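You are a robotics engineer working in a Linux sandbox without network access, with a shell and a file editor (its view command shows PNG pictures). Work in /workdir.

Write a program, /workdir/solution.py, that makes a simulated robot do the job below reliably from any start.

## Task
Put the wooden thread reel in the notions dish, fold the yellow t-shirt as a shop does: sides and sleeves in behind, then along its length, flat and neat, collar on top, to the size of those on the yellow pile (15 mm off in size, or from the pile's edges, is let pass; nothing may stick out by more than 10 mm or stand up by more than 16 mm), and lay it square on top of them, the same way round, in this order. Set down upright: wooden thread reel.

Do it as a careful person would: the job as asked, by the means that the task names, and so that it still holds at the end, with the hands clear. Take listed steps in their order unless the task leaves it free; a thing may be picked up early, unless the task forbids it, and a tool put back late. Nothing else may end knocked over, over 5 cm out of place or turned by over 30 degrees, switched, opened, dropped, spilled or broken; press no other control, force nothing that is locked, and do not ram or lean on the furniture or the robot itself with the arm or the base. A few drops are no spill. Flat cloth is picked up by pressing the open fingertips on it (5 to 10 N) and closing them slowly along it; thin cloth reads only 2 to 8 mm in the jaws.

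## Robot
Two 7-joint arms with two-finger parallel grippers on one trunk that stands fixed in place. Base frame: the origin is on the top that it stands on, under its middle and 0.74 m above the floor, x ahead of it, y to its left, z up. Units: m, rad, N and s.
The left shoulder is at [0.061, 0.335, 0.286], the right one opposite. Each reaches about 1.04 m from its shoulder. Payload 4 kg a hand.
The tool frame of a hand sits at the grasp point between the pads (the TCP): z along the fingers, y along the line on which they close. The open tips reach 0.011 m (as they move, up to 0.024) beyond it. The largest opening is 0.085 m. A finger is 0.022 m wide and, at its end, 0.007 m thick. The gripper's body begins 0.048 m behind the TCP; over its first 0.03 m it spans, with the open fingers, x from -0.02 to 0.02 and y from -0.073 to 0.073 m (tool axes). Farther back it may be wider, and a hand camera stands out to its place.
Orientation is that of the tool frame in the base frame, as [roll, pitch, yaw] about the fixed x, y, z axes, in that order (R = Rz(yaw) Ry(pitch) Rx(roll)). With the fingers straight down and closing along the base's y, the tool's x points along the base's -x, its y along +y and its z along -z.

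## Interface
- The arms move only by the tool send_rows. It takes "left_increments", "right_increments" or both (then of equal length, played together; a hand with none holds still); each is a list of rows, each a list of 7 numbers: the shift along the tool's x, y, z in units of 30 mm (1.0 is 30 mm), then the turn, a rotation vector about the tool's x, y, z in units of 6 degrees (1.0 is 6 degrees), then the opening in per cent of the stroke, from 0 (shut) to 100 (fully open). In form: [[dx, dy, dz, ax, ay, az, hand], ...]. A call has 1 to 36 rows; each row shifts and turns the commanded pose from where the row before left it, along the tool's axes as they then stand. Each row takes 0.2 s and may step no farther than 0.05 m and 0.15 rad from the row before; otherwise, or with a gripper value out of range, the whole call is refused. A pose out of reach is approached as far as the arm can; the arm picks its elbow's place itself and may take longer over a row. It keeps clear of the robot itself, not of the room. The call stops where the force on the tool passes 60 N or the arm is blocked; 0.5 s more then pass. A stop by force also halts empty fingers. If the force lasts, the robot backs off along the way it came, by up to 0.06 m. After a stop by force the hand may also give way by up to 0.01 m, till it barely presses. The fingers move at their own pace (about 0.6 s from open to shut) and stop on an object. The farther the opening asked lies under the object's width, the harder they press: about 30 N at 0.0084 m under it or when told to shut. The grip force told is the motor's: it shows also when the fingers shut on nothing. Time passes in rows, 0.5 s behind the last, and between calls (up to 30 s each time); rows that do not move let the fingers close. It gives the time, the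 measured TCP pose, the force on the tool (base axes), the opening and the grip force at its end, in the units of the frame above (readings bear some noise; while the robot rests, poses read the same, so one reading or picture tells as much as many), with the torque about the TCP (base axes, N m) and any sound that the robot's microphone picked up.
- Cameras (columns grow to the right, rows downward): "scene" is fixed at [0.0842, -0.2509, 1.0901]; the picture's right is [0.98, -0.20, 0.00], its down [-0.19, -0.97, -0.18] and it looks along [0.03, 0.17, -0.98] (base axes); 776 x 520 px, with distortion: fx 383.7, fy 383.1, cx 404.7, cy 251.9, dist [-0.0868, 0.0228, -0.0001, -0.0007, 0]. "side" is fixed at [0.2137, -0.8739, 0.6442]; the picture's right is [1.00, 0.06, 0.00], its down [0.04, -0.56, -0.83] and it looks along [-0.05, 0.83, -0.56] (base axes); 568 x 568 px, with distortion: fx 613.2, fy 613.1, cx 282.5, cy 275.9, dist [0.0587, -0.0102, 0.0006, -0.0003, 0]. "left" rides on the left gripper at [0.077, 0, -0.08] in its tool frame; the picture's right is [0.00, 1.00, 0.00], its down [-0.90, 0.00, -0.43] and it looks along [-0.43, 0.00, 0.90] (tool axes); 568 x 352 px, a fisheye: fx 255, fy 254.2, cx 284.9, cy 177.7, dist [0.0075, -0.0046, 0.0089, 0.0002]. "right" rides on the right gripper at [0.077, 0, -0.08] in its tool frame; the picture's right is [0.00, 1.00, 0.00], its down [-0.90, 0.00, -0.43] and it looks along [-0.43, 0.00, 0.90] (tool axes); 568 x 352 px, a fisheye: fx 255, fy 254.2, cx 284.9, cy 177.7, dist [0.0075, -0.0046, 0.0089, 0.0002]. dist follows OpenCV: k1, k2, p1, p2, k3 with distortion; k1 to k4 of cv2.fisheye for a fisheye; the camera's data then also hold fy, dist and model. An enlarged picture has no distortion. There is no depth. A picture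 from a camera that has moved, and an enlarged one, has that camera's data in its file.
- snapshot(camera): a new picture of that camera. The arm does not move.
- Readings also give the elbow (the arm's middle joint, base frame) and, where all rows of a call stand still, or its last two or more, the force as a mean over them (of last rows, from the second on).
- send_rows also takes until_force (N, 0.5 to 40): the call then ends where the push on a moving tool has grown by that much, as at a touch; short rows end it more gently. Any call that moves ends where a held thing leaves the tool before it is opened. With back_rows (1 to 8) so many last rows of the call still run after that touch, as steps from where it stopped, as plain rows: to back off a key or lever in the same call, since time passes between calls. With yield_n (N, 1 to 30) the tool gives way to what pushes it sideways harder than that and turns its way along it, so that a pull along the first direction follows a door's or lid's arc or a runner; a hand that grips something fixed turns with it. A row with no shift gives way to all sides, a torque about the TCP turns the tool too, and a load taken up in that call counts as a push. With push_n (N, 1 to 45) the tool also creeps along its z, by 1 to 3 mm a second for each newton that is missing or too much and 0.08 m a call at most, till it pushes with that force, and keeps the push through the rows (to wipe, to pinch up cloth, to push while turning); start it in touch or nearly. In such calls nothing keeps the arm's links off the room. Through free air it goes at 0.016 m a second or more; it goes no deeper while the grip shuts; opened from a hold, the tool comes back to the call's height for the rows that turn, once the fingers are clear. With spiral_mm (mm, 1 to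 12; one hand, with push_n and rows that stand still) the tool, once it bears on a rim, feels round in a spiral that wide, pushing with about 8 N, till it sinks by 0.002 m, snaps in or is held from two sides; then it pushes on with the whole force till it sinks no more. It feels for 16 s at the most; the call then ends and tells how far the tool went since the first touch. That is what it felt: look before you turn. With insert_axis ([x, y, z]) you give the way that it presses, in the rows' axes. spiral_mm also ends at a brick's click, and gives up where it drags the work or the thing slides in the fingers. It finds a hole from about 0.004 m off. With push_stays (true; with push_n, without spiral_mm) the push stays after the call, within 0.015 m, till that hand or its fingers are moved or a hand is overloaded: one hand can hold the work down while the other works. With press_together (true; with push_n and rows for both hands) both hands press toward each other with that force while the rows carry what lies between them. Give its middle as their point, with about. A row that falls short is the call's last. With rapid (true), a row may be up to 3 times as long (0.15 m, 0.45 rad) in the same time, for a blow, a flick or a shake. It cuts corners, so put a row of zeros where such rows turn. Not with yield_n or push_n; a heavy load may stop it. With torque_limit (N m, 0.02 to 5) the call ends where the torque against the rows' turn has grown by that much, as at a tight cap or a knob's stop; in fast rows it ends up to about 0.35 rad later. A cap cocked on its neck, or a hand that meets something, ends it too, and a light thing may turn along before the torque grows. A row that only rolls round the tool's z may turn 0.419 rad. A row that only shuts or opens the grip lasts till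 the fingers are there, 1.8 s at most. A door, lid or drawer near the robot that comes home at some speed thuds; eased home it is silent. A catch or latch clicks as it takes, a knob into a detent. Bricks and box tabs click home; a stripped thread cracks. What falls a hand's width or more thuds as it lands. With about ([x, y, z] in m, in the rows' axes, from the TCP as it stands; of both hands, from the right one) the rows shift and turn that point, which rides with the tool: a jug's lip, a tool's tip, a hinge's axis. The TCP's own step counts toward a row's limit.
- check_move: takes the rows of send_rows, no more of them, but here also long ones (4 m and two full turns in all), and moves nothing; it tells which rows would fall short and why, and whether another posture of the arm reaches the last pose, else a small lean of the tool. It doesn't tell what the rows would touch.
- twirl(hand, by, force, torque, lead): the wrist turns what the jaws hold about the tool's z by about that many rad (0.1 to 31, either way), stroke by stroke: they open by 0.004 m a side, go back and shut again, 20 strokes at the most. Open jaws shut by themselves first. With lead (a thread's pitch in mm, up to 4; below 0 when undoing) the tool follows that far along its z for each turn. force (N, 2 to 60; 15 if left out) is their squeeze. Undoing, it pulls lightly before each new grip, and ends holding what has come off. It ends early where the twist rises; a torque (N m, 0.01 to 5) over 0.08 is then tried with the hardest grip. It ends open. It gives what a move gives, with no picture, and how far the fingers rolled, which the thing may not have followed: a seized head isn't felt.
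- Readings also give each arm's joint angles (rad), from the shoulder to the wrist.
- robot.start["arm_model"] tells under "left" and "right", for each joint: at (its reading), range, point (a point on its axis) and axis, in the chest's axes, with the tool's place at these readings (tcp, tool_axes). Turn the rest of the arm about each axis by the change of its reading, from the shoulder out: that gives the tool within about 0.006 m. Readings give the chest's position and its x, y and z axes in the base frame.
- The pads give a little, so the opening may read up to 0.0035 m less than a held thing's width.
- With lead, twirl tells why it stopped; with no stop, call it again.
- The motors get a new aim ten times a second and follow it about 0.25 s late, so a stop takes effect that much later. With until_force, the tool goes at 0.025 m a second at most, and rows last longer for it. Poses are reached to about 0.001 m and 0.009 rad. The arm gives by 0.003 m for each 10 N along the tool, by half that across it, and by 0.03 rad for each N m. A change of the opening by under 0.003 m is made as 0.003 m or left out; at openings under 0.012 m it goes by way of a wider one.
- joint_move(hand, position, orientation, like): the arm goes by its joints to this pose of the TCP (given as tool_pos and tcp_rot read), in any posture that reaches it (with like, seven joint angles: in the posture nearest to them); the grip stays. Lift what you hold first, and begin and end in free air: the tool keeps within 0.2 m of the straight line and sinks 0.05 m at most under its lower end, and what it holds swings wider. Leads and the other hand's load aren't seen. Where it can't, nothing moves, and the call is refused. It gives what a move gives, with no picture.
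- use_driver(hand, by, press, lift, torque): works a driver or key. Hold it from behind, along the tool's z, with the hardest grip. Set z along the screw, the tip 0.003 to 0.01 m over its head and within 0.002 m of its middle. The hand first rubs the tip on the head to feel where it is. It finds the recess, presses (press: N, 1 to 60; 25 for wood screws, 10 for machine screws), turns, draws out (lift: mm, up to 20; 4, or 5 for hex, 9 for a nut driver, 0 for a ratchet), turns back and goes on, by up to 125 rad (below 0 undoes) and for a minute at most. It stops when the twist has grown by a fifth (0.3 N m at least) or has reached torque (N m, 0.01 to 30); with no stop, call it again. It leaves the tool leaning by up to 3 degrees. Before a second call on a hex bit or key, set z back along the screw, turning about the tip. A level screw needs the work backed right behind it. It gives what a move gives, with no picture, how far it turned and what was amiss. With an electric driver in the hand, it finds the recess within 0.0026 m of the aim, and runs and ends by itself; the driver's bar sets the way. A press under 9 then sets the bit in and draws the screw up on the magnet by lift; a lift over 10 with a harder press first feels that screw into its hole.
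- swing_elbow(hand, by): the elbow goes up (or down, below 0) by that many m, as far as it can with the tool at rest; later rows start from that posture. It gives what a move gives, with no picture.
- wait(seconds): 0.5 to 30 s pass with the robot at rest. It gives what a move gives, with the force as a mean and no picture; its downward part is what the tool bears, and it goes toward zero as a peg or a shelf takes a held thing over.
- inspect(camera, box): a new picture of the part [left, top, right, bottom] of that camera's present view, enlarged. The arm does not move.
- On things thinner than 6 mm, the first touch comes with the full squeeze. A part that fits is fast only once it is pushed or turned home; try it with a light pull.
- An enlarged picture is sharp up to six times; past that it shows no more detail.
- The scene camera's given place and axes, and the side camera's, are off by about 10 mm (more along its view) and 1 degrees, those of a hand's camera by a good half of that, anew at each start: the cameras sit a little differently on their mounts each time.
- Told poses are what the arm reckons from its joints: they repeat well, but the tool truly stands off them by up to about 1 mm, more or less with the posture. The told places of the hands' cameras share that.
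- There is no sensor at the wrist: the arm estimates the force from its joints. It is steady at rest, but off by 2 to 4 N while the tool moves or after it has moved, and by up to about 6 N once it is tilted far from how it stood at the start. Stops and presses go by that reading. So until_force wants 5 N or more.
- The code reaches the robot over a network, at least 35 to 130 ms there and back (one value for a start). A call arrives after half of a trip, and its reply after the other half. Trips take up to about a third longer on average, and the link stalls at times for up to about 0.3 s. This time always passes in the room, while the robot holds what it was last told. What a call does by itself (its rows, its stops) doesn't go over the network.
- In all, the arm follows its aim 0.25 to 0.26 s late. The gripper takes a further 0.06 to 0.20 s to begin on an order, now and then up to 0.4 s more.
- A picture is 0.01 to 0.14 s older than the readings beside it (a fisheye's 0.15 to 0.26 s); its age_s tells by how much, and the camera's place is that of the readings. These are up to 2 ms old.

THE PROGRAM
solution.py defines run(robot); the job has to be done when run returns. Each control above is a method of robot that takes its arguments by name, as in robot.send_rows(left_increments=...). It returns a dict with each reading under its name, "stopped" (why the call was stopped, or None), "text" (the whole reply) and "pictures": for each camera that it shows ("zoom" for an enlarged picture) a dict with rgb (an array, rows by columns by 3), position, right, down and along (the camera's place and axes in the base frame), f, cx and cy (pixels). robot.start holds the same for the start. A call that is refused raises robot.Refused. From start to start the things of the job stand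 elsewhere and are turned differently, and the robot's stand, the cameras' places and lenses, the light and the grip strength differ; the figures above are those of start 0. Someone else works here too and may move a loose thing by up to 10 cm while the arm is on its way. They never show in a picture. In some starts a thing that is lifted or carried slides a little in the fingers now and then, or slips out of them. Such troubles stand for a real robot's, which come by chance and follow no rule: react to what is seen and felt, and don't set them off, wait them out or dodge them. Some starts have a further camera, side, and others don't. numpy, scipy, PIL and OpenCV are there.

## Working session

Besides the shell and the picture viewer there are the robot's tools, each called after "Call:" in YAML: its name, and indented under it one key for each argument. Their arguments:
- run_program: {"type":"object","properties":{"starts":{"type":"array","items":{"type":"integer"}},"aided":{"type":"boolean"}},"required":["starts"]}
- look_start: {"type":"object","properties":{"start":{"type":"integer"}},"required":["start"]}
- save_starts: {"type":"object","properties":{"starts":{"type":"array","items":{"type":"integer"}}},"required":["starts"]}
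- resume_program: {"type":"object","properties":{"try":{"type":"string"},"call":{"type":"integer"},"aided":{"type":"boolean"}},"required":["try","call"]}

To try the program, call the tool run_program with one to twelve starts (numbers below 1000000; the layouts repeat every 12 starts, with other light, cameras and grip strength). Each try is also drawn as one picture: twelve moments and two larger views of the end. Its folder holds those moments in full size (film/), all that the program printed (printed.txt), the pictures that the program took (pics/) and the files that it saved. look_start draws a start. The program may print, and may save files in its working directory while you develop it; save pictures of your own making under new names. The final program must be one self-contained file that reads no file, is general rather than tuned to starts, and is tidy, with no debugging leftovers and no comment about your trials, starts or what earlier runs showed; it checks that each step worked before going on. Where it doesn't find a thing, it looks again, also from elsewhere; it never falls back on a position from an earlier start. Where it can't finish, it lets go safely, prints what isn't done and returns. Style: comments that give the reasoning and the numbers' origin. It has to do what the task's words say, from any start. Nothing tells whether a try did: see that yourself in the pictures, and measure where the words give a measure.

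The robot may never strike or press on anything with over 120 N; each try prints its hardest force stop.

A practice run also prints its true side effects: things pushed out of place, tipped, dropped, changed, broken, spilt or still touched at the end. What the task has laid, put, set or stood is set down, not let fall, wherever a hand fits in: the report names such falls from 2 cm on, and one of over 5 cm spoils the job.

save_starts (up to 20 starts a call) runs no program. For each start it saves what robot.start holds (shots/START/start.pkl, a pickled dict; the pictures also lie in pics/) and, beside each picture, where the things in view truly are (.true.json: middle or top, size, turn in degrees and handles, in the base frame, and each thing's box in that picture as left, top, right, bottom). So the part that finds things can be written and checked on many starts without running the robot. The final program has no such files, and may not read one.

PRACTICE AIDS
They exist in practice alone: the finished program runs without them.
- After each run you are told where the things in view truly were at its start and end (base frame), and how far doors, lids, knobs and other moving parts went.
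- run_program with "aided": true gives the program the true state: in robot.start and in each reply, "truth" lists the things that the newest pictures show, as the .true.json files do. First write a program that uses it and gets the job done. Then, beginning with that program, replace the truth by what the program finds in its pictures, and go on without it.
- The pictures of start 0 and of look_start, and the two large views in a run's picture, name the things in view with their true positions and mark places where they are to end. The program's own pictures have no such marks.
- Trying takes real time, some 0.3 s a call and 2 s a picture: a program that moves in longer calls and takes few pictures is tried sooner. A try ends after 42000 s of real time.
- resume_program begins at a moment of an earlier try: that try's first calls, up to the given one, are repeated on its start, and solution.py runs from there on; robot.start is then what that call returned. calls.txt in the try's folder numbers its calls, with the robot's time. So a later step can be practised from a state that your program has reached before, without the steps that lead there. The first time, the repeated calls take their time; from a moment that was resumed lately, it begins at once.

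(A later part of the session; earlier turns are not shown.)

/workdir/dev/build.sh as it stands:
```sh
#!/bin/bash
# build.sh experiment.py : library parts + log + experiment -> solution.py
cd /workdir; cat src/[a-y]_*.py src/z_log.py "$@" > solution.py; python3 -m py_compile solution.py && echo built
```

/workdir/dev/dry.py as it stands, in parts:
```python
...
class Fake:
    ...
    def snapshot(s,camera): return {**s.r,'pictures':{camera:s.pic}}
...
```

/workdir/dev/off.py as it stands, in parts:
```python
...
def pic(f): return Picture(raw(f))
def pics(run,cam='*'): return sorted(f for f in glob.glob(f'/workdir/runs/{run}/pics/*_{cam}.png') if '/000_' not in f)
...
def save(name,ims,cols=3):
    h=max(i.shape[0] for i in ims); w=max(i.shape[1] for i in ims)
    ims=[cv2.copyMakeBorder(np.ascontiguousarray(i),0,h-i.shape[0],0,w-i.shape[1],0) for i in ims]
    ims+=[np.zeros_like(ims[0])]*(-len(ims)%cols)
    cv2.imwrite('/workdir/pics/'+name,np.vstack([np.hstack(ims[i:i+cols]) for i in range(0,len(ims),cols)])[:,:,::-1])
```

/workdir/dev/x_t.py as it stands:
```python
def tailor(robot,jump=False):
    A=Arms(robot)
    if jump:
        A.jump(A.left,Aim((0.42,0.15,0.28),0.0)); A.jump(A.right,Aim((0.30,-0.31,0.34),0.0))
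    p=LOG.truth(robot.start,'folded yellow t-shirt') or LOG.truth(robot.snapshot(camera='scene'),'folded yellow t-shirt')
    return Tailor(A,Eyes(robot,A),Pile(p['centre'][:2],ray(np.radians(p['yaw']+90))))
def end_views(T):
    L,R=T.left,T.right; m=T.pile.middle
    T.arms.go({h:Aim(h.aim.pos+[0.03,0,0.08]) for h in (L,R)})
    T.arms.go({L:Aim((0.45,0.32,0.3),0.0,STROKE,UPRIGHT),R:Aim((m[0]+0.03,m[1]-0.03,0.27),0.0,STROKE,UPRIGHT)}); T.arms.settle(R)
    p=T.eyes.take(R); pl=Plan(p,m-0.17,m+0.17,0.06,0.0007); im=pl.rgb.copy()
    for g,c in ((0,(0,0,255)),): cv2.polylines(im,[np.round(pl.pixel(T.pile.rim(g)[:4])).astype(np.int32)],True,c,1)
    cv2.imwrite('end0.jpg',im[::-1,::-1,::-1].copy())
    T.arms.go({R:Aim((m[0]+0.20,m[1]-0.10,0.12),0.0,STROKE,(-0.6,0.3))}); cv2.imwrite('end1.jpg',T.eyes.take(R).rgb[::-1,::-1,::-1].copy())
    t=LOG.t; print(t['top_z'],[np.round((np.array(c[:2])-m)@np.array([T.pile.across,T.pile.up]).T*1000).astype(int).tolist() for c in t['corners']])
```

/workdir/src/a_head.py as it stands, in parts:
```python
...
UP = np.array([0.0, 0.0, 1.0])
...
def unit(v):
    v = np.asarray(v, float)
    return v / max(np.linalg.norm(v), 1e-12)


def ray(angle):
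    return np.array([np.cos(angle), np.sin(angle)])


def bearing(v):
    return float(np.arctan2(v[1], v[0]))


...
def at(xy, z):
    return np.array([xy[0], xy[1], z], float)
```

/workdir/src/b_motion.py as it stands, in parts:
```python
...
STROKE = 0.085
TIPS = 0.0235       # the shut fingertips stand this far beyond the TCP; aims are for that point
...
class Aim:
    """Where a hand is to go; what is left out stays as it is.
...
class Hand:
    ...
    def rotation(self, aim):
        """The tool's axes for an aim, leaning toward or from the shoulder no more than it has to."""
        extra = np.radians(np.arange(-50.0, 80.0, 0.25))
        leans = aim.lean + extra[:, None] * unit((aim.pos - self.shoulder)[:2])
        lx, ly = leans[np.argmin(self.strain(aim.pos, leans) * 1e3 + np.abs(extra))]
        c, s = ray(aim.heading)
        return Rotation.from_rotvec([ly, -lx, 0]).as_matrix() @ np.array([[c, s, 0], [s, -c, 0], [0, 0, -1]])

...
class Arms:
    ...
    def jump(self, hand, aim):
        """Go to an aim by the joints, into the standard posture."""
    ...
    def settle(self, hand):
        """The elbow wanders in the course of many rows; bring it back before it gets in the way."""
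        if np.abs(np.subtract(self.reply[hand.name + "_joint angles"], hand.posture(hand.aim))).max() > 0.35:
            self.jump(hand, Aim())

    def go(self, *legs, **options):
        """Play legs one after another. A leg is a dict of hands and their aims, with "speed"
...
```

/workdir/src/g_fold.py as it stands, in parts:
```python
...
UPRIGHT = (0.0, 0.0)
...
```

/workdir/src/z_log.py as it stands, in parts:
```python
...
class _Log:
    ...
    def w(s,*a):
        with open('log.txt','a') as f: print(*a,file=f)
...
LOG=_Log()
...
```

```bash
cd /workdir; cat > dev/e25.py <<'E'
def eye_aim(target,heading,distance,tilt):
    e=at(ray(heading),0); z=-np.sin(tilt)*e-np.cos(tilt)*UP; x=np.cos(tilt)*e-np.sin(tilt)*UP
    cam=np.array(target)-distance*(z*np.cos(0.17)-x*np.sin(0.17))
    return Aim(cam-0.077*x+(0.08+TIPS)*z,heading,STROKE,-tilt*ray(heading))
def run(robot):
    A=Arms(robot); L,R=A.left,A.right
    A.jump(L,Aim((0.27,0.20,0.30),0.0)); A.jump(R,Aim((0.30,-0.31,0.34),0.0))
    def snap(h):
        r=robot.snapshot(camera=h.name); LOG.w('SNAP',h.name); return r
    def thing(r,n): return next((t for t in r['truth'] if t['name']==n and 'centre' in t),None)
    r=snap(L); snap(R); p=thing(r,'folded yellow t-shirt'); m=at(p['centre'],0.03)
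    for h in (-100,-25,55):
        A.go({L:eye_aim(m,np.radians(h),0.33,0.25)}); snap(L)
    for k in range(2):
        r=r if k==0 else snap(L)
        reel=np.array(thing(r,'wooden thread reel')['centre']); dish=np.array(thing(r,'notions dish')['centre'])
        az=bearing(reel[:2]-L.shoulder[:2])
        g=Aim(at(reel,0.028),az,0.07,np.zeros(2)); z=L.rotation(g)[:,2]; g.lean=unit(z[:2])*np.arccos(-z[2])*1.02
        A.go({L:Aim(g.pos-z*0.10,az,STROKE,g.lean)}); A.settle(L)
    A.go({L:Aim(g.pos-z*0.03,gap=0.06)},{L:g,'speed':0.06}); snap(L)
    A.go({L:Aim(gap=0.04)},{L:Aim(gap=0.03)},{L:Aim(),'time':0.4})
    A.go({L:Aim(L.aim.pos+0.05*UP),'speed':0.1}); r=snap(L); dish=np.array(thing(r,'notions dish')['centre'])
    az2=bearing(dish[:2]-L.shoulder[:2]); lean=-np.linalg.norm(g.lean)*ray(az2); off=(reel[:2]-g.pos[:2])
    A.go({L:Aim(at(dish,0.085),az2,None,lean),'speed':0.15}); snap(L)
    A.go({L:Aim(at(dish,0.04)),'speed':0.1},{L:Aim(at(dish,0.032)),'speed':0.03})
    A.go({L:Aim(gap=0.048),'time':0.6},{L:Aim(L.aim.pos-L.rot[:,2]*0.09),'speed':0.1}); snap(L)
    A.go({L:Aim((0.42,0.36,0.28),0.0,STROKE,UPRIGHT)})
    for h in (-25,45,115):
        A.go({R:eye_aim(m,np.radians(h),0.33,0.25)}); snap(R)
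    A.go({R:Aim((0.30,-0.31,0.34),0.0,STROKE,UPRIGHT)})
E
dev/build.sh dev/x_t.py dev/e25.py
```

```text
built
```

Call:
run_program:
  starts: [0,1,2,3,4,5,6,7,8,9,10,11]
  aided: true

```text
start 0: the program ran to its end; ended at 55 s after 31 calls; force stops 0; side effects: none; picture: runs/029_start0/film.png
truly, at the start (base frame, m): wooden thread reel middle [0.191, 0.326, 0.025], turned 66.0 degrees; notions dish top [0.297, 0.296, 0.004], turned 75.0 degrees; yellow t-shirt middle [0.242, -0.264, 0.029], its own corners (two of the hem, then the upper outer ends) [[0.301, -0.241, 0.002], [0.281, -0.305, 0.002], [0.249, -0.35, 0.004], [0.218, -0.237, 0.001]], the middle of its top edge [0.234, -0.325, 0.027], 22% lying open; notions dish middle [0.297, 0.296, 0.014], turned 75.0 degrees; folded yellow t-shirt middle [0.192, 0.058, 0.03], turned 111.0 degrees; folded yellow t-shirt middle [0.196, 0.063, 0.01], turned 109.0 degrees
truly, at the end (base frame, m): wooden thread reel middle [0.297, 0.295, 0.029], turned 61.0 degrees; notions dish top [0.297, 0.296, 0.004], turned 75.0 degrees; yellow t-shirt middle [0.242, -0.264, 0.029], its own corners (two of the hem, then the upper outer ends) [[0.301, -0.241, 0.002], [0.281, -0.305, 0.002], [0.249, -0.35, 0.004], [0.218, -0.237, 0.001]], the middle of its top edge [0.234, -0.325, 0.027], 22% lying open; notions dish middle [0.297, 0.296, 0.014], turned 75.0 degrees; red thread drawer middle [0.195, 0.6, 0.262], slid to 0.0 (shut 0.0, open 0.129); red bobbins drawer middle [0.195, 0.6, 0.354], slid to 0.0 (shut 0.0, open 0.129); red beads drawer middle [0.195, 0.6, 0.17], slid to 0.0 (shut 0.0, open 0.129); red buttons drawer middle [0.195, 0.6, 0.078], slid to 0.0 (shut 0.0, open 0.129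); pink thread drawer middle [0.195, 0.715, 0.262], slid to 0.0 (shut 0.0, open 0.129); pink bobbins drawer middle [0.195, 0.715, 0.354], slid to 0.0 (shut 0.0, open 0.129); pink beads drawer middle [0.195, 0.715, 0.17], slid to 0.0 (shut 0.0, open 0.129)
truly, parts that move: red bobbins drawer slides from 0 (shut) to 129 (open) mm: 0 at the start, 0 to 0 on the way, 0 at the end; red thread drawer slides from 0 (shut) to 129 (open) mm: 0 at the start, 0 to 0 on the way, 0 at the end; red beads drawer slides from 0 (shut) to 129 (open) mm: 0 at the start, 0 to 0 on the way, 0 at the end; red buttons drawer slides from 0 (shut) to 129 (open) mm: 0 at the start, 0 to 0 on the way, 0 at the end; pink beads drawer slides from 0 (shut) to 129 (open) mm: 0 at the start, 0 to 0 on the way, 0 at the end; pink buttons drawer slides from 0 (shut) to 129 (open) mm: 0 at the start, 0 to 0 on the way, 0 at the end; pink thread drawer slides from 0 (shut) to 129 (open) mm: 0 at the start, 0 to 0 on the way, 0 at the end; pink bobbins drawer slides from 0 (shut) to 129 (open) mm: 0 at the start, 0 to 0 on the way, 0 at the end

start 1: the program ran to its end; ended at 52 s after 31 calls; force stops 0; side effects: none; picture: runs/029_start1/film.png
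truly, at the start (base frame, m): wooden thread reel middle [0.17, 0.37, 0.025], turned 100.0 degrees; notions dish top [0.285, 0.368, 0.004], turned 99.0 degrees; yellow t-shirt middle [0.216, -0.143, 0.029], its own corners (two of the hem, then the upper outer ends) [[0.271, -0.112, 0.002], [0.26, -0.178, 0.002], [0.234, -0.227, 0.004], [0.189, -0.119, 0.001]], the middle of its top edge [0.216, -0.204, 0.027], 22% lying open; red thread drawer middle [0.195, 0.6, 0.262], slid to 0.0 (shut 0.0, open 0.129); red bobbins drawer middle [0.195, 0.6, 0.354], slid to 0.0 (shut 0.0, open 0.129); red beads drawer middle [0.195, 0.6, 0.17], slid to 0.0 (shut 0.0, open 0.129); pink thread drawer middle [0.195, 0.715, 0.262], slid to 0.0 (shut 0.0, open 0.129); pink bobbins drawer middle [0.195, 0.715, 0.354], slid to 0.0 (shut 0.0, open 0.129); pink beads drawer middle [0.195, 0.715, 0.17], slid to 0.0 (shut 0.0, open 0.129); folded yellow t-shirt middle [0.228, 0.125, 0.03], turned 73.0 degrees; red buttons drawer middle [0.195, 0.6, 0.078], slid to 0.0 (shut 0.0, open 0.129); folded yellow t-shirt middle [0.238, 0.131, 0.01], turned 71.0 degrees; pink buttons drawer middle [0.195, 0.715, 0.078], slid to 0.0 (shut 0.0, open 0.129); notions dish middle [0.285, 0.368, 0.014], turned 99.0 degrees
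truly, at the end (base frame, m): wooden thread reel middle [0.285, 0.369, 0.029], turned 90.0 degrees; notions dish top [0.285, 0.368, 0.004], turned 99.0 degrees; yellow t-shirt middle [0.216, -0.143, 0.029], its own corners (two of the hem, then the upper outer ends) [[0.271, -0.112, 0.002], [0.26, -0.178, 0.002], [0.234, -0.227, 0.004], [0.189, -0.119, 0.001]], the middle of its top edge [0.216, -0.204, 0.027], 22% lying open; notions dish middle [0.285, 0.368, 0.014], turned 99.0 degrees; red thread drawer middle [0.195, 0.6, 0.262], slid to 0.0 (shut 0.0, open 0.129); red bobbins drawer middle [0.195, 0.6, 0.354], slid to 0.0 (shut 0.0, open 0.129); red beads drawer middle [0.195, 0.6, 0.17], slid to 0.0 (shut 0.0, open 0.129); red buttons drawer middle [0.195, 0.6, 0.078], slid to 0.0 (shut 0.0, open 0.129); folded yellow t-shirt middle [0.228, 0.125, 0.03], turned 73.0 degrees; folded yellow t-shirt middle [0.238, 0.131, 0.01], turned 71.0 degrees; pink thread drawer middle [0.195, 0.715, 0.262], slid to 0.0 (shut 0.0, open 0.129); pink bobbins drawer middle [0.195, 0.715, 0.354], slid to 0.0 (shut 0.0, open 0.129); pink beads drawer middle [0.195, 0.715, 0.17], slid to 0.0 (shut 0.0, open 0.129)
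truly, parts that move: red thread drawer slides from 0 (shut) to 129 (open) mm: 0 at the start, 0 to 0 on the way, 0 at the end; red bobbins drawer slides from 0 (shut) to 129 (open) mm: 0 at the start, 0 to 0 on the way, 0 at the end; red beads drawer slides from 0 (shut) to 129 (open) mm: 0 at the start, 0 to 0 on the way, 0 at the end; pink thread drawer slides from 0 (shut) to 129 (open) mm: 0 at the start, 0 to 0 on the way, 0 at the end; pink bobbins drawer slides from 0 (shut) to 129 (open) mm: 0 at the start, 0 to 0 on the way, 0 at the end; pink beads drawer slides from 0 (shut) to 129 (open) mm: 0 at the start, 0 to 0 on the way, 0 at the end; red buttons drawer slides from 0 (shut) to 129 (open) mm: 0 at the start, 0 to 0 on the way, 0 at the end; pink buttons drawer slides from 0 (shut) to 129 (open) mm: 0 at the start, 0 to 0 on the way, 0 at the end

start 2: the program ran to its end; ended at 56 s after 31 calls; force stops 0; side effects: none; picture: runs/029_start2/film.png
truly, at the start (base frame, m): wooden thread reel middle [0.176, 0.341, 0.025], turned 52.0 degrees; notions dish top [0.313, 0.347, 0.004], turned 57.0 degrees; yellow t-shirt middle [0.192, -0.18, 0.029], its own corners (two of the hem, then the upper outer ends) [[0.248, -0.148, 0.002], [0.237, -0.214, 0.002], [0.212, -0.264, 0.004], [0.165, -0.157, 0.001]], the middle of its top edge [0.194, -0.242, 0.027], 21% lying open; folded yellow t-shirt middle [0.218, 0.117, 0.03], turned 105.0 degrees; folded yellow t-shirt middle [0.222, 0.121, 0.01], turned 102.0 degrees
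truly, at the end (base frame, m): wooden thread reel middle [0.314, 0.347, 0.029], turned 52.0 degrees; notions dish top [0.313, 0.347, 0.004], turned 57.0 degrees; yellow t-shirt middle [0.192, -0.18, 0.029], its own corners (two of the hem, then the upper outer ends) [[0.248, -0.148, 0.002], [0.237, -0.214, 0.002], [0.212, -0.264, 0.004], [0.165, -0.157, 0.001]], the middle of its top edge [0.194, -0.242, 0.027], 21% lying open; notions dish middle [0.313, 0.347, 0.014], turned 57.0 degrees; red thread drawer middle [0.195, 0.6, 0.262], slid to 0.0 (shut 0.0, open 0.129); red bobbins drawer middle [0.195, 0.6, 0.354], slid to 0.0 (shut 0.0, open 0.129); red beads drawer middle [0.195, 0.6, 0.17], slid to 0.0 (shut 0.0, open 0.129); red buttons drawer middle [0.195, 0.6, 0.078], slid to 0.0 (shut 0.0, open 0.129); folded yellow t-shirt middle [0.218, 0.117, 0.03], turned 105.0 degrees; pink thread drawer middle [0.195, 0.715, 0.262], slid to 0.0 (shut 0.0, open 0.129); pink bobbins drawer middle [0.195, 0.715, 0.354], slid to 0.0 (shut 0.0, open 0.129); folded yellow t-shirt middle [0.222, 0.121, 0.01], turned 102.0 degrees; pink beads drawer middle [0.195, 0.715, 0.17], slid to 0.0 (shut 0.0, open 0.129)
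truly, parts that move: red bobbins drawer slides from 0 (shut) to 129 (open) mm: 0 at the start, 0 to 0 on the way, 0 at the end; red thread drawer slides from 0 (shut) to 129 (open) mm: 0 at the start, 0 to 0 on the way, 0 at the end; red beads drawer slides from 0 (shut) to 129 (open) mm: 0 at the start, 0 to 0 on the way, 0 at the end; red buttons drawer slides from 0 (shut) to 129 (open) mm: 0 at the start, 0 to 0 on the way, 0 at the end; pink beads drawer slides from 0 (shut) to 129 (open) mm: 0 at the start, 0 to 0 on the way, 0 at the end; pink buttons drawer slides from 0 (shut) to 129 (open) mm: 0 at the start, 0 to 0 on the way, 0 at the end; pink thread drawer slides from 0 (shut) to 129 (open) mm: 0 at the start, 0 to 0 on the way, 0 at the end; pink bobbins drawer slides from 0 (shut) to 129 (open) mm: 0 at the start, 0 to 0 on the way, 0 at the end

start 3: the program ran to its end; ended at 57 s after 31 calls; force stops 0; side effects: none; picture: runs/029_start3/film.png
truly, at the start (base frame, m): wooden thread reel middle [0.192, 0.322, 0.025], turned 50.0 degrees; notions dish top [0.296, 0.346, 0.004], turned 110.0 degrees; yellow t-shirt middle [0.266, -0.247, 0.029], its own corners (two of the hem, then the upper outer ends) [[0.327, -0.231, 0.002], [0.3, -0.292, 0.002], [0.263, -0.333, 0.004], [0.245, -0.217, 0.001]], the middle of its top edge [0.251, -0.307, 0.027], 21% lying open; folded yellow t-shirt middle [0.19, 0.102, 0.03], turned 72.0 degrees; folded yellow t-shirt middle [0.201, 0.108, 0.01], turned 69.0 degrees; notions dish middle [0.296, 0.346, 0.014], turned 110.0 degrees
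truly, at the end (base frame, m): wooden thread reel middle [0.298, 0.345, 0.029], turned 59.0 degrees; notions dish top [0.296, 0.346, 0.004], turned 110.0 degrees; yellow t-shirt middle [0.266, -0.247, 0.029], its own corners (two of the hem, then the upper outer ends) [[0.327, -0.231, 0.002], [0.3, -0.292, 0.002], [0.263, -0.333, 0.004], [0.245, -0.217, 0.001]], the middle of its top edge [0.251, -0.307, 0.027], 21% lying open; notions dish middle [0.296, 0.346, 0.014], turned 110.0 degrees; red thread drawer middle [0.195, 0.6, 0.262], slid to 0.0 (shut 0.0, open 0.129); red bobbins drawer middle [0.195, 0.6, 0.354], slid to 0.0 (shut 0.0, open 0.129); red beads drawer middle [0.195, 0.6, 0.17], slid to 0.0 (shut 0.0, open 0.129); red buttons drawer middle [0.195, 0.6, 0.078], slid to 0.0 (shut 0.0, open 0.129); pink thread drawer middle [0.195, 0.715, 0.262], slid to 0.0 (shut 0.0, open 0.129); pink bobbins drawer middle [0.195, 0.715, 0.354], slid to 0.0 (shut 0.0, open 0.129); folded yellow t-shirt middle [0.19, 0.102, 0.03], turned 72.0 degrees; pink beads drawer middle [0.195, 0.715, 0.17], slid to 0.0 (shut 0.0, open 0.129); folded yellow t-shirt middle [0.201, 0.108, 0.01], turned 69.0 degrees
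truly, parts that move: red bobbins drawer slides from 0 (shut) to 129 (open) mm: 0 at the start, 0 to 0 on the way, 0 at the end; red thread drawer slides from 0 (shut) to 129 (open) mm: 0 at the start, 0 to 0 on the way, 0 at the end; red beads drawer slides from 0 (shut) to 129 (open) mm: 0 at the start, 0 to 0 on the way, 0 at the end; red buttons drawer slides from 0 (shut) to 129 (open) mm: 0 at the start, 0 to 0 on the way, 0 at the end; pink beads drawer slides from 0 (shut) to 129 (open) mm: 0 at the start, 0 to 0 on the way, 0 at the end; pink buttons drawer slides from 0 (shut) to 129 (open) mm: 0 at the start, 0 to 0 on the way, 0 at the end; pink thread drawer slides from 0 (shut) to 129 (open) mm: 0 at the start, 0 to 0 on the way, 0 at the end; pink bobbins drawer slides from 0 (shut) to 129 (open) mm: 0 at the start, 0 to 0 on the way, 0 at the end

start 4: the program ran to its end; ended at 56 s after 31 calls; force stops 0; side effects: none; picture: runs/029_start4/film.png
truly, at the start (base frame, m): wooden thread reel middle [0.171, 0.362, 0.025], turned 81.0 degrees; notions dish top [0.338, 0.361, 0.004], turned 90.0 degrees; yellow t-shirt middle [0.244, -0.195, 0.029], its own corners (two of the hem, then the upper outer ends) [[0.301, -0.166, 0.002], [0.287, -0.232, 0.002], [0.26, -0.28, 0.004], [0.217, -0.171, 0.001]], the middle of its top edge [0.242, -0.257, 0.027], 21% lying open; folded yellow t-shirt middle [0.228, 0.122, 0.03], turned 98.0 degrees; folded yellow t-shirt middle [0.233, 0.126, 0.01], turned 96.0 degrees; notions dish middle [0.338, 0.361, 0.014], turned 90.0 degrees
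truly, at the end (base frame, m): wooden thread reel middle [0.338, 0.362, 0.029], turned 72.0 degrees; notions dish top [0.338, 0.361, 0.004], turned 90.0 degrees; yellow t-shirt middle [0.244, -0.195, 0.029], its own corners (two of the hem, then the upper outer ends) [[0.301, -0.166, 0.002], [0.287, -0.232, 0.002], [0.26, -0.28, 0.004], [0.217, -0.171, 0.001]], the middle of its top edge [0.242, -0.257, 0.027], 21% lying open; notions dish middle [0.338, 0.361, 0.014], turned 90.0 degrees; red thread drawer middle [0.195, 0.6, 0.262], slid to 0.0 (shut 0.0, open 0.129); red beads drawer middle [0.195, 0.6, 0.17], slid to 0.0 (shut 0.0, open 0.129); red buttons drawer middle [0.195, 0.6, 0.078], slid to 0.0 (shut 0.0, open 0.129); folded yellow t-shirt middle [0.228, 0.122, 0.03], turned 98.0 degrees; folded yellow t-shirt middle [0.233, 0.126, 0.01], turned 96.0 degrees; pink beads drawer middle [0.195, 0.715, 0.17], slid to 0.0 (shut 0.0, open 0.129)
truly, parts that move: red beads drawer slides from 0 (shut) to 129 (open) mm: 0 at the start, 0 to 0 on the way, 0 at the end; red bobbins drawer slides from 0 (shut) to 129 (open) mm: 0 at the start, 0 to 0 on the way, 0 at the end; red thread drawer slides from 0 (shut) to 129 (open) mm: 0 at the start, 0 to 0 on the way, 0 at the end; red buttons drawer slides from 0 (shut) to 129 (open) mm: 0 at the start, 0 to 0 on the way, 0 at the end; pink buttons drawer slides from 0 (shut) to 129 (open) mm: 0 at the start, 0 to 0 on the way, 0 at the end; pink beads drawer slides from 0 (shut) to 129 (open) mm: 0 at the start, 0 to 0 on the way, 0 at the end; pink thread drawer slides from 0 (shut) to 129 (open) mm: 0 at the start, 0 to 0 on the way, 0 at the end

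start 5: the program ran to its end; ended at 55 s after 31 calls; force stops 0; side effects: none; picture: runs/029_start5/film.png
truly, at the start (base frame, m): wooden thread reel middle [0.151, 0.303, 0.025], turned 88.0 degrees; notions dish top [0.296, 0.332, 0.004], turned 80.0 degrees; yellow t-shirt middle [0.213, -0.28, 0.029], its own corners (two of the hem, then the upper outer ends) [[0.268, -0.249, 0.002], [0.257, -0.315, 0.002], [0.232, -0.364, 0.004], [0.185, -0.256, 0.001]], the middle of its top edge [0.213, -0.342, 0.027], 21% lying open; folded yellow t-shirt middle [0.186, 0.117, 0.03], turned 85.0 degrees
truly, at the end (base frame, m): wooden thread reel middle [0.296, 0.332, 0.029], turned 104.0 degrees; notions dish top [0.296, 0.332, 0.004], turned 80.0 degrees; yellow t-shirt middle [0.213, -0.28, 0.029], its own corners (two of the hem, then the upper outer ends) [[0.268, -0.249, 0.002], [0.257, -0.315, 0.002], [0.232, -0.364, 0.004], [0.185, -0.256, 0.001]], the middle of its top edge [0.213, -0.342, 0.027], 21% lying open; notions dish middle [0.296, 0.332, 0.014], turned 80.0 degrees; red thread drawer middle [0.195, 0.6, 0.262], slid to 0.0 (shut 0.0, open 0.129); red beads drawer middle [0.195, 0.6, 0.17], slid to 0.0 (shut 0.0, open 0.129); red buttons drawer middle [0.195, 0.6, 0.078], slid to 0.0 (shut 0.0, open 0.129); folded yellow t-shirt middle [0.186, 0.117, 0.03], turned 85.0 degrees; pink beads drawer middle [0.195, 0.715, 0.17], slid to 0.0 (shut 0.0, open 0.129); folded yellow t-shirt middle [0.193, 0.124, 0.01], turned 82.0 degrees
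truly, parts that move: red beads drawer slides from 0 (shut) to 129 (open) mm: 0 at the start, 0 to 0 on the way, 0 at the end; red bobbins drawer slides from 0 (shut) to 129 (open) mm: 0 at the start, 0 to 0 on the way, 0 at the end; red thread drawer slides from 0 (shut) to 129 (open) mm: 0 at the start, 0 to 0 on the way, 0 at the end; red buttons drawer slides from 0 (shut) to 129 (open) mm: 0 at the start, 0 to 0 on the way, 0 at the end; pink beads drawer slides from 0 (shut) to 129 (open) mm: 0 at the start, 0 to 0 on the way, 0 at the end; pink buttons drawer slides from 0 (shut) to 129 (open) mm: 0 at the start, 0 to 0 on the way, 0 at the end; pink thread drawer slides from 0 (shut) to 129 (open) mm: 0 at the start, 0 to 0 on the way, 0 at the end

start 6: the program ran to its end; ended at 57 s after 31 calls; force stops 0; side effects: none; picture: runs/029_start6/film.png
truly, at the start (base frame, m): wooden thread reel middle [0.192, 0.351, 0.025], turned 67.0 degrees; notions dish top [0.301, 0.334, 0.004], turned 78.0 degrees; yellow t-shirt middle [0.229, -0.22, 0.029], its own corners (two of the hem, then the upper outer ends) [[0.284, -0.189, 0.002], [0.273, -0.255, 0.002], [0.248, -0.304, 0.004], [0.201, -0.196, 0.001]], the middle of its top edge [0.229, -0.282, 0.027], 21% lying open; folded yellow t-shirt middle [0.228, 0.133, 0.03], turned 84.0 degrees; folded yellow t-shirt middle [0.235, 0.14, 0.01], turned 81.0 degrees; notions dish middle [0.301, 0.334, 0.014], turned 78.0 degrees
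truly, at the end (base frame, m): wooden thread reel middle [0.301, 0.335, 0.029], turned 59.0 degrees; notions dish top [0.301, 0.334, 0.004], turned 78.0 degrees; yellow t-shirt middle [0.229, -0.22, 0.029], its own corners (two of the hem, then the upper outer ends) [[0.284, -0.189, 0.002], [0.273, -0.255, 0.002], [0.248, -0.304, 0.004], [0.201, -0.196, 0.001]], the middle of its top edge [0.229, -0.282, 0.027], 21% lying open; notions dish middle [0.301, 0.334, 0.014], turned 78.0 degrees; red thread drawer middle [0.195, 0.6, 0.262], slid to 0.0 (shut 0.0, open 0.129); red beads drawer middle [0.195, 0.6, 0.17], slid to 0.0 (shut 0.0, open 0.129); red buttons drawer middle [0.195, 0.6, 0.078], slid to 0.0 (shut 0.0, open 0.129); folded yellow t-shirt middle [0.228, 0.133, 0.03], turned 84.0 degrees; folded yellow t-shirt middle [0.235, 0.14, 0.01], turned 81.0 degrees; pink beads drawer middle [0.195, 0.715, 0.17], slid to 0.0 (shut 0.0, open 0.129)
truly, parts that move: red thread drawer slides from 0 (shut) to 129 (open) mm: 0 at the start, 0 to 0 on the way, 0 at the end; red beads drawer slides from 0 (shut) to 129 (open) mm: 0 at the start, 0 to 0 on the way, 0 at the end; red bobbins drawer slides from 0 (shut) to 129 (open) mm: 0 at the start, 0 to 0 on the way, 0 at the end; red buttons drawer slides from 0 (shut) to 129 (open) mm: 0 at the start, 0 to 0 on the way, 0 at the end; pink buttons drawer slides from 0 (shut) to 129 (open) mm: 0 at the start, 0 to 0 on the way, 0 at the end; pink beads drawer slides from 0 (shut) to 129 (open) mm: 0 at the start, 0 to 0 on the way, 0 at the end; pink thread drawer slides from 0 (shut) to 129 (open) mm: 0 at the start, 0 to 0 on the way, 0 at the end

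start 7: the program ran to its end; ended at 56 s after 31 calls; force stops 0; side effects: none; picture: runs/029_start7/film.png
truly, at the start (base frame, m): wooden thread reel middle [0.154, 0.346, 0.025], turned 106.0 degrees; notions dish top [0.332, 0.311, 0.004], turned 111.0 degrees; yellow t-shirt middle [0.264, -0.218, 0.029], its own corners (two of the hem, then the upper outer ends) [[0.327, -0.212, 0.002], [0.29, -0.268, 0.002], [0.247, -0.303, 0.004], [0.248, -0.186, 0.001]], the middle of its top edge [0.239, -0.275, 0.027], 22% lying open; folded yellow t-shirt middle [0.201, 0.101, 0.03], turned 97.0 degrees; folded yellow t-shirt middle [0.205, 0.106, 0.01], turned 94.0 degrees
truly, at the end (base frame, m): wooden thread reel middle [0.332, 0.313, 0.029], turned 95.0 degrees; notions dish top [0.332, 0.311, 0.004], turned 111.0 degrees; yellow t-shirt middle [0.264, -0.218, 0.029], its own corners (two of the hem, then the upper outer ends) [[0.327, -0.212, 0.002], [0.29, -0.268, 0.002], [0.247, -0.303, 0.004], [0.248, -0.186, 0.001]], the middle of its top edge [0.239, -0.275, 0.027], 22% lying open; notions dish middle [0.332, 0.311, 0.014], turned 111.0 degrees; red thread drawer middle [0.195, 0.6, 0.262], slid to 0.0 (shut 0.0, open 0.129); red bobbins drawer middle [0.195, 0.6, 0.354], slid to 0.0 (shut 0.0, open 0.129); red beads drawer middle [0.195, 0.6, 0.17], slid to 0.0 (shut 0.0, open 0.129); red buttons drawer middle [0.195, 0.6, 0.078], slid to 0.0 (shut 0.0, open 0.129); pink thread drawer middle [0.195, 0.715, 0.262], slid to 0.0 (shut 0.0, open 0.129); folded yellow t-shirt middle [0.201, 0.101, 0.03], turned 97.0 degrees; pink beads drawer middle [0.195, 0.715, 0.17], slid to 0.0 (shut 0.0, open 0.129); folded yellow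 t-shirt middle [0.205, 0.106, 0.01], turned 94.0 degrees
truly, parts that move: red bobbins drawer slides from 0 (shut) to 129 (open) mm: 0 at the start, 0 to 0 on the way, 0 at the end; red thread drawer slides from 0 (shut) to 129 (open) mm: 0 at the start, 0 to 0 on the way, 0 at the end; red beads drawer slides from 0 (shut) to 129 (open) mm: 0 at the start, 0 to 0 on the way, 0 at the end; red buttons drawer slides from 0 (shut) to 129 (open) mm: 0 at the start, 0 to 0 on the way, 0 at the end; pink buttons drawer slides from 0 (shut) to 129 (open) mm: 0 at the start, 0 to 0 on the way, 0 at the end; pink beads drawer slides from 0 (shut) to 129 (open) mm: 0 at the start, 0 to 0 on the way, 0 at the end; pink thread drawer slides from 0 (shut) to 129 (open) mm: 0 at the start, 0 to 0 on the way, 0 at the end

start 8: the program ran to its end; ended at 54 s after 31 calls; force stops 0; side effects: none; picture: runs/029_start8/film.png
truly, at the start (base frame, m): wooden thread reel middle [0.185, 0.371, 0.025], turned 68.0 degrees; notions dish top [0.291, 0.344, 0.004], turned 158.0 degrees; yellow t-shirt middle [0.169, -0.186, 0.029], its own corners (two of the hem, then the upper outer ends) [[0.218, -0.145, 0.002], [0.22, -0.212, 0.002], [0.204, -0.265, 0.004], [0.138, -0.169, 0.001]], the middle of its top edge [0.182, -0.247, 0.027], 22% lying open; folded yellow t-shirt middle [0.246, 0.087, 0.03], turned 92.0 degrees; folded yellow t-shirt middle [0.25, 0.094, 0.01], turned 89.0 degrees
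truly, at the end (base frame, m): wooden thread reel middle [0.292, 0.344, 0.029], turned 56.0 degrees; notions dish top [0.291, 0.344, 0.004], turned 158.0 degrees; yellow t-shirt middle [0.169, -0.186, 0.029], its own corners (two of the hem, then the upper outer ends) [[0.218, -0.145, 0.002], [0.22, -0.212, 0.002], [0.204, -0.265, 0.004], [0.138, -0.169, 0.001]], the middle of its top edge [0.182, -0.247, 0.027], 22% lying open; notions dish middle [0.291, 0.344, 0.014], turned 158.0 degrees; red thread drawer middle [0.195, 0.6, 0.262], slid to 0.0 (shut 0.0, open 0.129); red bobbins drawer middle [0.195, 0.6, 0.354], slid to 0.0 (shut 0.0, open 0.129); red beads drawer middle [0.195, 0.6, 0.17], slid to 0.0 (shut 0.0, open 0.129); red buttons drawer middle [0.195, 0.6, 0.078], slid to 0.0 (shut 0.0, open 0.129); pink thread drawer middle [0.195, 0.715, 0.262], slid to 0.0 (shut 0.0, open 0.129); pink bobbins drawer middle [0.195, 0.715, 0.354], slid to 0.0 (shut 0.0, open 0.129); folded yellow t-shirt middle [0.246, 0.087, 0.03], turned 92.0 degrees; folded yellow t-shirt middle [0.25, 0.094, 0.01], turned 89.0 degrees; pink beads drawer middle [0.195, 0.715, 0.17], slid to 0.0 (shut 0.0, open 0.129)
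truly, parts that move: red bobbins drawer slides from 0 (shut) to 129 (open) mm: 0 at the start, 0 to 0 on the way, 0 at the end; red thread drawer slides from 0 (shut) to 129 (open) mm: 0 at the start, 0 to 0 on the way, 0 at the end; red beads drawer slides from 0 (shut) to 129 (open) mm: 0 at the start, 0 to 0 on the way, 0 at the end; red buttons drawer slides from 0 (shut) to 129 (open) mm: 0 at the start, 0 to 0 on the way, 0 at the end; pink beads drawer slides from 0 (shut) to 129 (open) mm: 0 at the start, 0 to 0 on the way, 0 at the end; pink buttons drawer slides from 0 (shut) to 129 (open) mm: 0 at the start, 0 to 0 on the way, 0 at the end; pink thread drawer slides from 0 (shut) to 129 (open) mm: 0 at the start, 0 to 0 on the way, 0 at the end; pink bobbins drawer slides from 0 (shut) to 129 (open) mm: 0 at the start, 0 to 0 on the way, 0 at the end

start 9: the program ran to its end; ended at 57 s after 31 calls; force stops 0; side effects: none; picture: runs/029_start9/film.png
truly, at the start (base frame, m): wooden thread reel middle [0.174, 0.385, 0.025], turned 64.0 degrees; notions dish top [0.284, 0.309, 0.004], turned 98.0 degrees; yellow t-shirt middle [0.271, -0.165, 0.029], its own corners (two of the hem, then the upper outer ends) [[0.334, -0.159, 0.002], [0.297, -0.215, 0.002], [0.254, -0.25, 0.004], [0.255, -0.133, 0.001]], the middle of its top edge [0.246, -0.222, 0.027], 21% lying open; folded yellow t-shirt middle [0.214, 0.108, 0.03], turned 67.0 degrees; folded yellow t-shirt middle [0.227, 0.113, 0.01], turned 64.0 degrees
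truly, at the end (base frame, m): wooden thread reel middle [0.284, 0.309, 0.029], turned 34.0 degrees; notions dish top [0.284, 0.309, 0.004], turned 98.0 degrees; yellow t-shirt middle [0.271, -0.165, 0.029], its own corners (two of the hem, then the upper outer ends) [[0.334, -0.159, 0.002], [0.297, -0.215, 0.002], [0.254, -0.25, 0.004], [0.255, -0.133, 0.001]], the middle of its top edge [0.246, -0.222, 0.027], 21% lying open; notions dish middle [0.284, 0.309, 0.014], turned 98.0 degrees; red thread drawer middle [0.195, 0.6, 0.262], slid to 0.0 (shut 0.0, open 0.129); red bobbins drawer middle [0.195, 0.6, 0.354], slid to 0.0 (shut 0.0, open 0.129); red beads drawer middle [0.195, 0.6, 0.17], slid to 0.0 (shut 0.0, open 0.129); red buttons drawer middle [0.195, 0.6, 0.078], slid to 0.0 (shut 0.0, open 0.129); pink thread drawer middle [0.195, 0.715, 0.262], slid to 0.0 (shut 0.0, open 0.129); folded yellow t-shirt middle [0.214, 0.108, 0.03], turned 67.0 degrees; folded yellow t-shirt middle [0.227, 0.113, 0.01], turned 64.0 degrees; pink beads drawer middle [0.195, 0.715, 0.17], slid to 0.0 (shut 0.0, open 0.129)
truly, parts that move: red bobbins drawer slides from 0 (shut) to 129 (open) mm: 0 at the start, 0 to 0 on the way, 0 at the end; red thread drawer slides from 0 (shut) to 129 (open) mm: 0 at the start, 0 to 0 on the way, 0 at the end; red beads drawer slides from 0 (shut) to 129 (open) mm: 0 at the start, 0 to 0 on the way, 0 at the end; red buttons drawer slides from 0 (shut) to 129 (open) mm: 0 at the start, 0 to 0 on the way, 0 at the end; pink buttons drawer slides from 0 (shut) to 129 (open) mm: 0 at the start, 0 to 0 on the way, 0 at the end; pink beads drawer slides from 0 (shut) to 129 (open) mm: 0 at the start, 0 to 0 on the way, 0 at the end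; pink thread drawer slides from 0 (shut) to 129 (open) mm: 0 at the start, 0 to 0 on the way, 0 at the end

start 10: the program ran to its end; ended at 52 s after 31 calls; force stops 0; side effects: none; picture: runs/029_start10/film.png
truly, at the start (base frame, m): wooden thread reel middle [0.17, 0.323, 0.025], turned 118.0 degrees; notions dish top [0.3, 0.355, 0.004], turned 111.0 degrees; yellow t-shirt middle [0.236, -0.138, 0.029], its own corners (two of the hem, then the upper outer ends) [[0.297, -0.122, 0.002], [0.27, -0.183, 0.002], [0.233, -0.224, 0.004], [0.215, -0.108, 0.001]], the middle of its top edge [0.221, -0.198, 0.027], 22% lying open; red thread drawer middle [0.195, 0.6, 0.262], slid to 0.0 (shut 0.0, open 0.129); red bobbins drawer middle [0.195, 0.6, 0.354], slid to 0.0 (shut 0.0, open 0.129); red beads drawer middle [0.195, 0.6, 0.17], slid to 0.0 (shut 0.0, open 0.129); folded yellow t-shirt middle [0.232, 0.095, 0.03], turned 61.0 degrees; notions dish middle [0.3, 0.355, 0.014], turned 111.0 degrees; folded yellow t-shirt middle [0.246, 0.097, 0.01], turned 58.0 degrees; red buttons drawer middle [0.195, 0.6, 0.078], slid to 0.0 (shut 0.0, open 0.129); pink beads drawer middle [0.195, 0.715, 0.17], slid to 0.0 (shut 0.0, open 0.129); pink buttons drawer middle [0.195, 0.715, 0.078], slid to 0.0 (shut 0.0, open 0.129)
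truly, at the end (base frame, m): wooden thread reel middle [0.301, 0.354, 0.029], turned 129.0 degrees; notions dish top [0.3, 0.355, 0.004], turned 111.0 degrees; yellow t-shirt middle [0.236, -0.138, 0.029], its own corners (two of the hem, then the upper outer ends) [[0.297, -0.122, 0.002], [0.27, -0.183, 0.002], [0.233, -0.224, 0.004], [0.215, -0.108, 0.001]], the middle of its top edge [0.221, -0.198, 0.027], 22% lying open; notions dish middle [0.3, 0.355, 0.014], turned 111.0 degrees; red thread drawer middle [0.195, 0.6, 0.262], slid to 0.0 (shut 0.0, open 0.129); red bobbins drawer middle [0.195, 0.6, 0.354], slid to 0.0 (shut 0.0, open 0.129); red beads drawer middle [0.195, 0.6, 0.17], slid to 0.0 (shut 0.0, open 0.129); red buttons drawer middle [0.195, 0.6, 0.078], slid to 0.0 (shut 0.0, open 0.129); folded yellow t-shirt middle [0.232, 0.095, 0.03], turned 61.0 degrees; folded yellow t-shirt middle [0.246, 0.097, 0.01], turned 58.0 degrees; pink beads drawer middle [0.195, 0.715, 0.17], slid to 0.0 (shut 0.0, open 0.129)
truly, parts that move: red thread drawer slides from 0 (shut) to 129 (open) mm: 0 at the start, 0 to 0 on the way, 0 at the end; red bobbins drawer slides from 0 (shut) to 129 (open) mm: 0 at the start, 0 to 0 on the way, 0 at the end; red beads drawer slides from 0 (shut) to 129 (open) mm: 0 at the start, 0 to 0 on the way, 0 at the end; red buttons drawer slides from 0 (shut) to 129 (open) mm: 0 at the start, 0 to 0 on the way, 0 at the end; pink beads drawer slides from 0 (shut) to 129 (open) mm: 0 at the start, 0 to 0 on the way, 0 at the end; pink buttons drawer slides from 0 (shut) to 129 (open) mm: 0 at the start, 0 to 0 on the way, 0 at the end; pink thread drawer slides from 0 (shut) to 129 (open) mm: 0 at the start, 0 to 0 on the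 way, 0 at the end

start 11: the program ran to its end; ended at 57 s after 31 calls; force stops 0; side effects: none; picture: runs/029_start11/film.png
truly, at the start (base frame, m): wooden thread reel middle [0.207, 0.329, 0.025], turned 113.0 degrees; notions dish top [0.319, 0.324, 0.004], turned 121.0 degrees; yellow t-shirt middle [0.238, -0.216, 0.029], its own corners (two of the hem, then the upper outer ends) [[0.299, -0.199, 0.002], [0.273, -0.26, 0.002], [0.236, -0.302, 0.004], [0.217, -0.187, 0.001]], the middle of its top edge [0.224, -0.276, 0.027], 21% lying open; folded yellow t-shirt middle [0.237, 0.067, 0.03], turned 62.0 degrees; folded yellow t-shirt middle [0.251, 0.069, 0.01], turned 59.0 degrees
truly, at the end (base frame, m): wooden thread reel middle [0.321, 0.324, 0.029], turned 113.0 degrees; notions dish top [0.319, 0.324, 0.004], turned 121.0 degrees; yellow t-shirt middle [0.238, -0.216, 0.029], its own corners (two of the hem, then the upper outer ends) [[0.299, -0.199, 0.002], [0.273, -0.26, 0.002], [0.236, -0.302, 0.004], [0.217, -0.187, 0.001]], the middle of its top edge [0.224, -0.276, 0.027], 21% lying open; notions dish middle [0.319, 0.324, 0.014], turned 121.0 degrees; red thread drawer middle [0.195, 0.6, 0.262], slid to 0.0 (shut 0.0, open 0.129); red beads drawer middle [0.195, 0.6, 0.17], slid to 0.0 (shut 0.0, open 0.129); red buttons drawer middle [0.195, 0.6, 0.078], slid to 0.0 (shut 0.0, open 0.129); folded yellow t-shirt middle [0.237, 0.067, 0.03], turned 62.0 degrees; pink beads drawer middle [0.195, 0.715, 0.17], slid to 0.0 (shut 0.0, open 0.129); folded yellow t-shirt middle [0.251, 0.069, 0.01], turned 59.0 degrees
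truly, parts that move: red beads drawer slides from 0 (shut) to 129 (open) mm: 0 at the start, 0 to 0 on the way, 0 at the end; red bobbins drawer slides from 0 (shut) to 129 (open) mm: 0 at the start, 0 to 0 on the way, 0 at the end; red thread drawer slides from 0 (shut) to 129 (open) mm: 0 at the start, 0 to 0 on the way, 0 at the end; red buttons drawer slides from 0 (shut) to 129 (open) mm: 0 at the start, 0 to 0 on the way, 0 at the end; pink buttons drawer slides from 0 (shut) to 129 (open) mm: 0 at the start, 0 to 0 on the way, 0 at the end; pink beads drawer slides from 0 (shut) to 129 (open) mm: 0 at the start, 0 to 0 on the way, 0 at the end; pink thread drawer slides from 0 (shut) to 129 (open) mm: 0 at the start, 0 to 0 on the way, 0 at the end
```

```bash
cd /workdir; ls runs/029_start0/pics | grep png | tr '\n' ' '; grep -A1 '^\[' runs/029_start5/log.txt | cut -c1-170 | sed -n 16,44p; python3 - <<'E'
exec(open('dev/off.py').read())
ims=[]
for s in (5,):
    for f in pics(f'029_start{s}'): ims.append(cv2.resize(pic(f).rgb,(426,264)))
save('a.png',ims,4)
E
```

```text
000_left.png 000_right.png 000_scene.png 000_side.png 005_left.png 006_right.png 008_left.png 011_left.png 013_left.png 016_left.png 019_left.png 023_left.png 025_left.png 029_left.png 032_right.png 035_right.png 038_right.png     L [0.207, 0.283, 0.136] F[-0.3, 1.4, 1.4] gap 85.1 gf 0.0 q[0.38, 0.38, 0.08, 2.25, -0.02, 1.04, 0.04]
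--
[30.0 r24] go 1 rows {} arrived=True 
    L [0.207, 0.283, 0.136] F[-0.5, 1.4, 0.6] gap 85.1 gf 0.1 q[0.38, 0.37, 0.08, 2.25, -0.02, 1.04, 0.04]
[31.6 r25] go 5 rows {} arrived=True 
    L [0.16, 0.3, 0.048] F[-0.5, -0.5, 1.1] gap 70.4 gf 0.0 q[0.36, 0.61, 0.06, 2.48, -0.03, 0.58, 0.07]
--
[33.9 r28] go 4 rows {} arrived=True 
    L [0.161, 0.3, 0.048] F[-0.6, -0.5, 0.9] gap 35.2 gf 18.7 q[0.36, 0.61, 0.06, 2.48, -0.03, 0.58, 0.07]
[35.0 r29] go 3 rows {} arrived=True 
    L [0.16, 0.299, 0.099] F[-0.4, 0.1, 0.4] gap 35.2 gf 18.1 q[0.37, 0.42, 0.07, 2.44, -0.02, 0.8, 0.05]
--
[36.7 r31] go 5 rows {} arrived=True 
    L [0.307, 0.333, 0.106] F[-1.2, -0.2, -0.2] gap 35.2 gf 18.2 q[0.12, 0.58, 0.18, 1.99, -0.07, 1.1, 0.11]
--
[38.3 r34] go 5 rows {} arrived=True 
    L [0.306, 0.332, 0.053] F[-0.5, 1.2, -0.3] gap 35.2 gf 18.0 q[0.12, 0.7, 0.19, 2.02, -0.11, 0.95, 0.15]
[40.7 r35] go 8 rows {} arrived=True 
    L [0.352, 0.332, 0.132] F[0.3, 0.7, 1.6] gap 48.3 gf 0.0 q[0.13, 0.59, 0.2, 1.83, -0.08, 1.25, 0.12]
--
[42.5 r38] go 5 rows {} arrived=True 
    L [0.418, 0.361, 0.304] F[-1.3, 0.6, 0.0] gap 85.1 gf 0.1 q[0.11, 0.13, 0.23, 1.73, -0.03, 1.28, 0.12]
[45.1 r39] go 10 rows {} arrived=True 
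    R [0.222, 0.101, 0.274] F[0.2, 1.9, 1.3] gap 85.1 gf 0.0 q[0.72, 0.45, -0.5, 1.48, -0.04, 1.25, -1.59]
--
[47.5 r42] go 9 rows {} arrived=True 
    R [0.215, 0.146, 0.274] F[2.1, 0.7, -0.2] gap 85.1 gf 0.1 q[0.9, 0.75, -0.67, 1.04, 0.28, 1.68, -0.68]
--
[50.0 r45] go 9 rows {} arrived=True 
```

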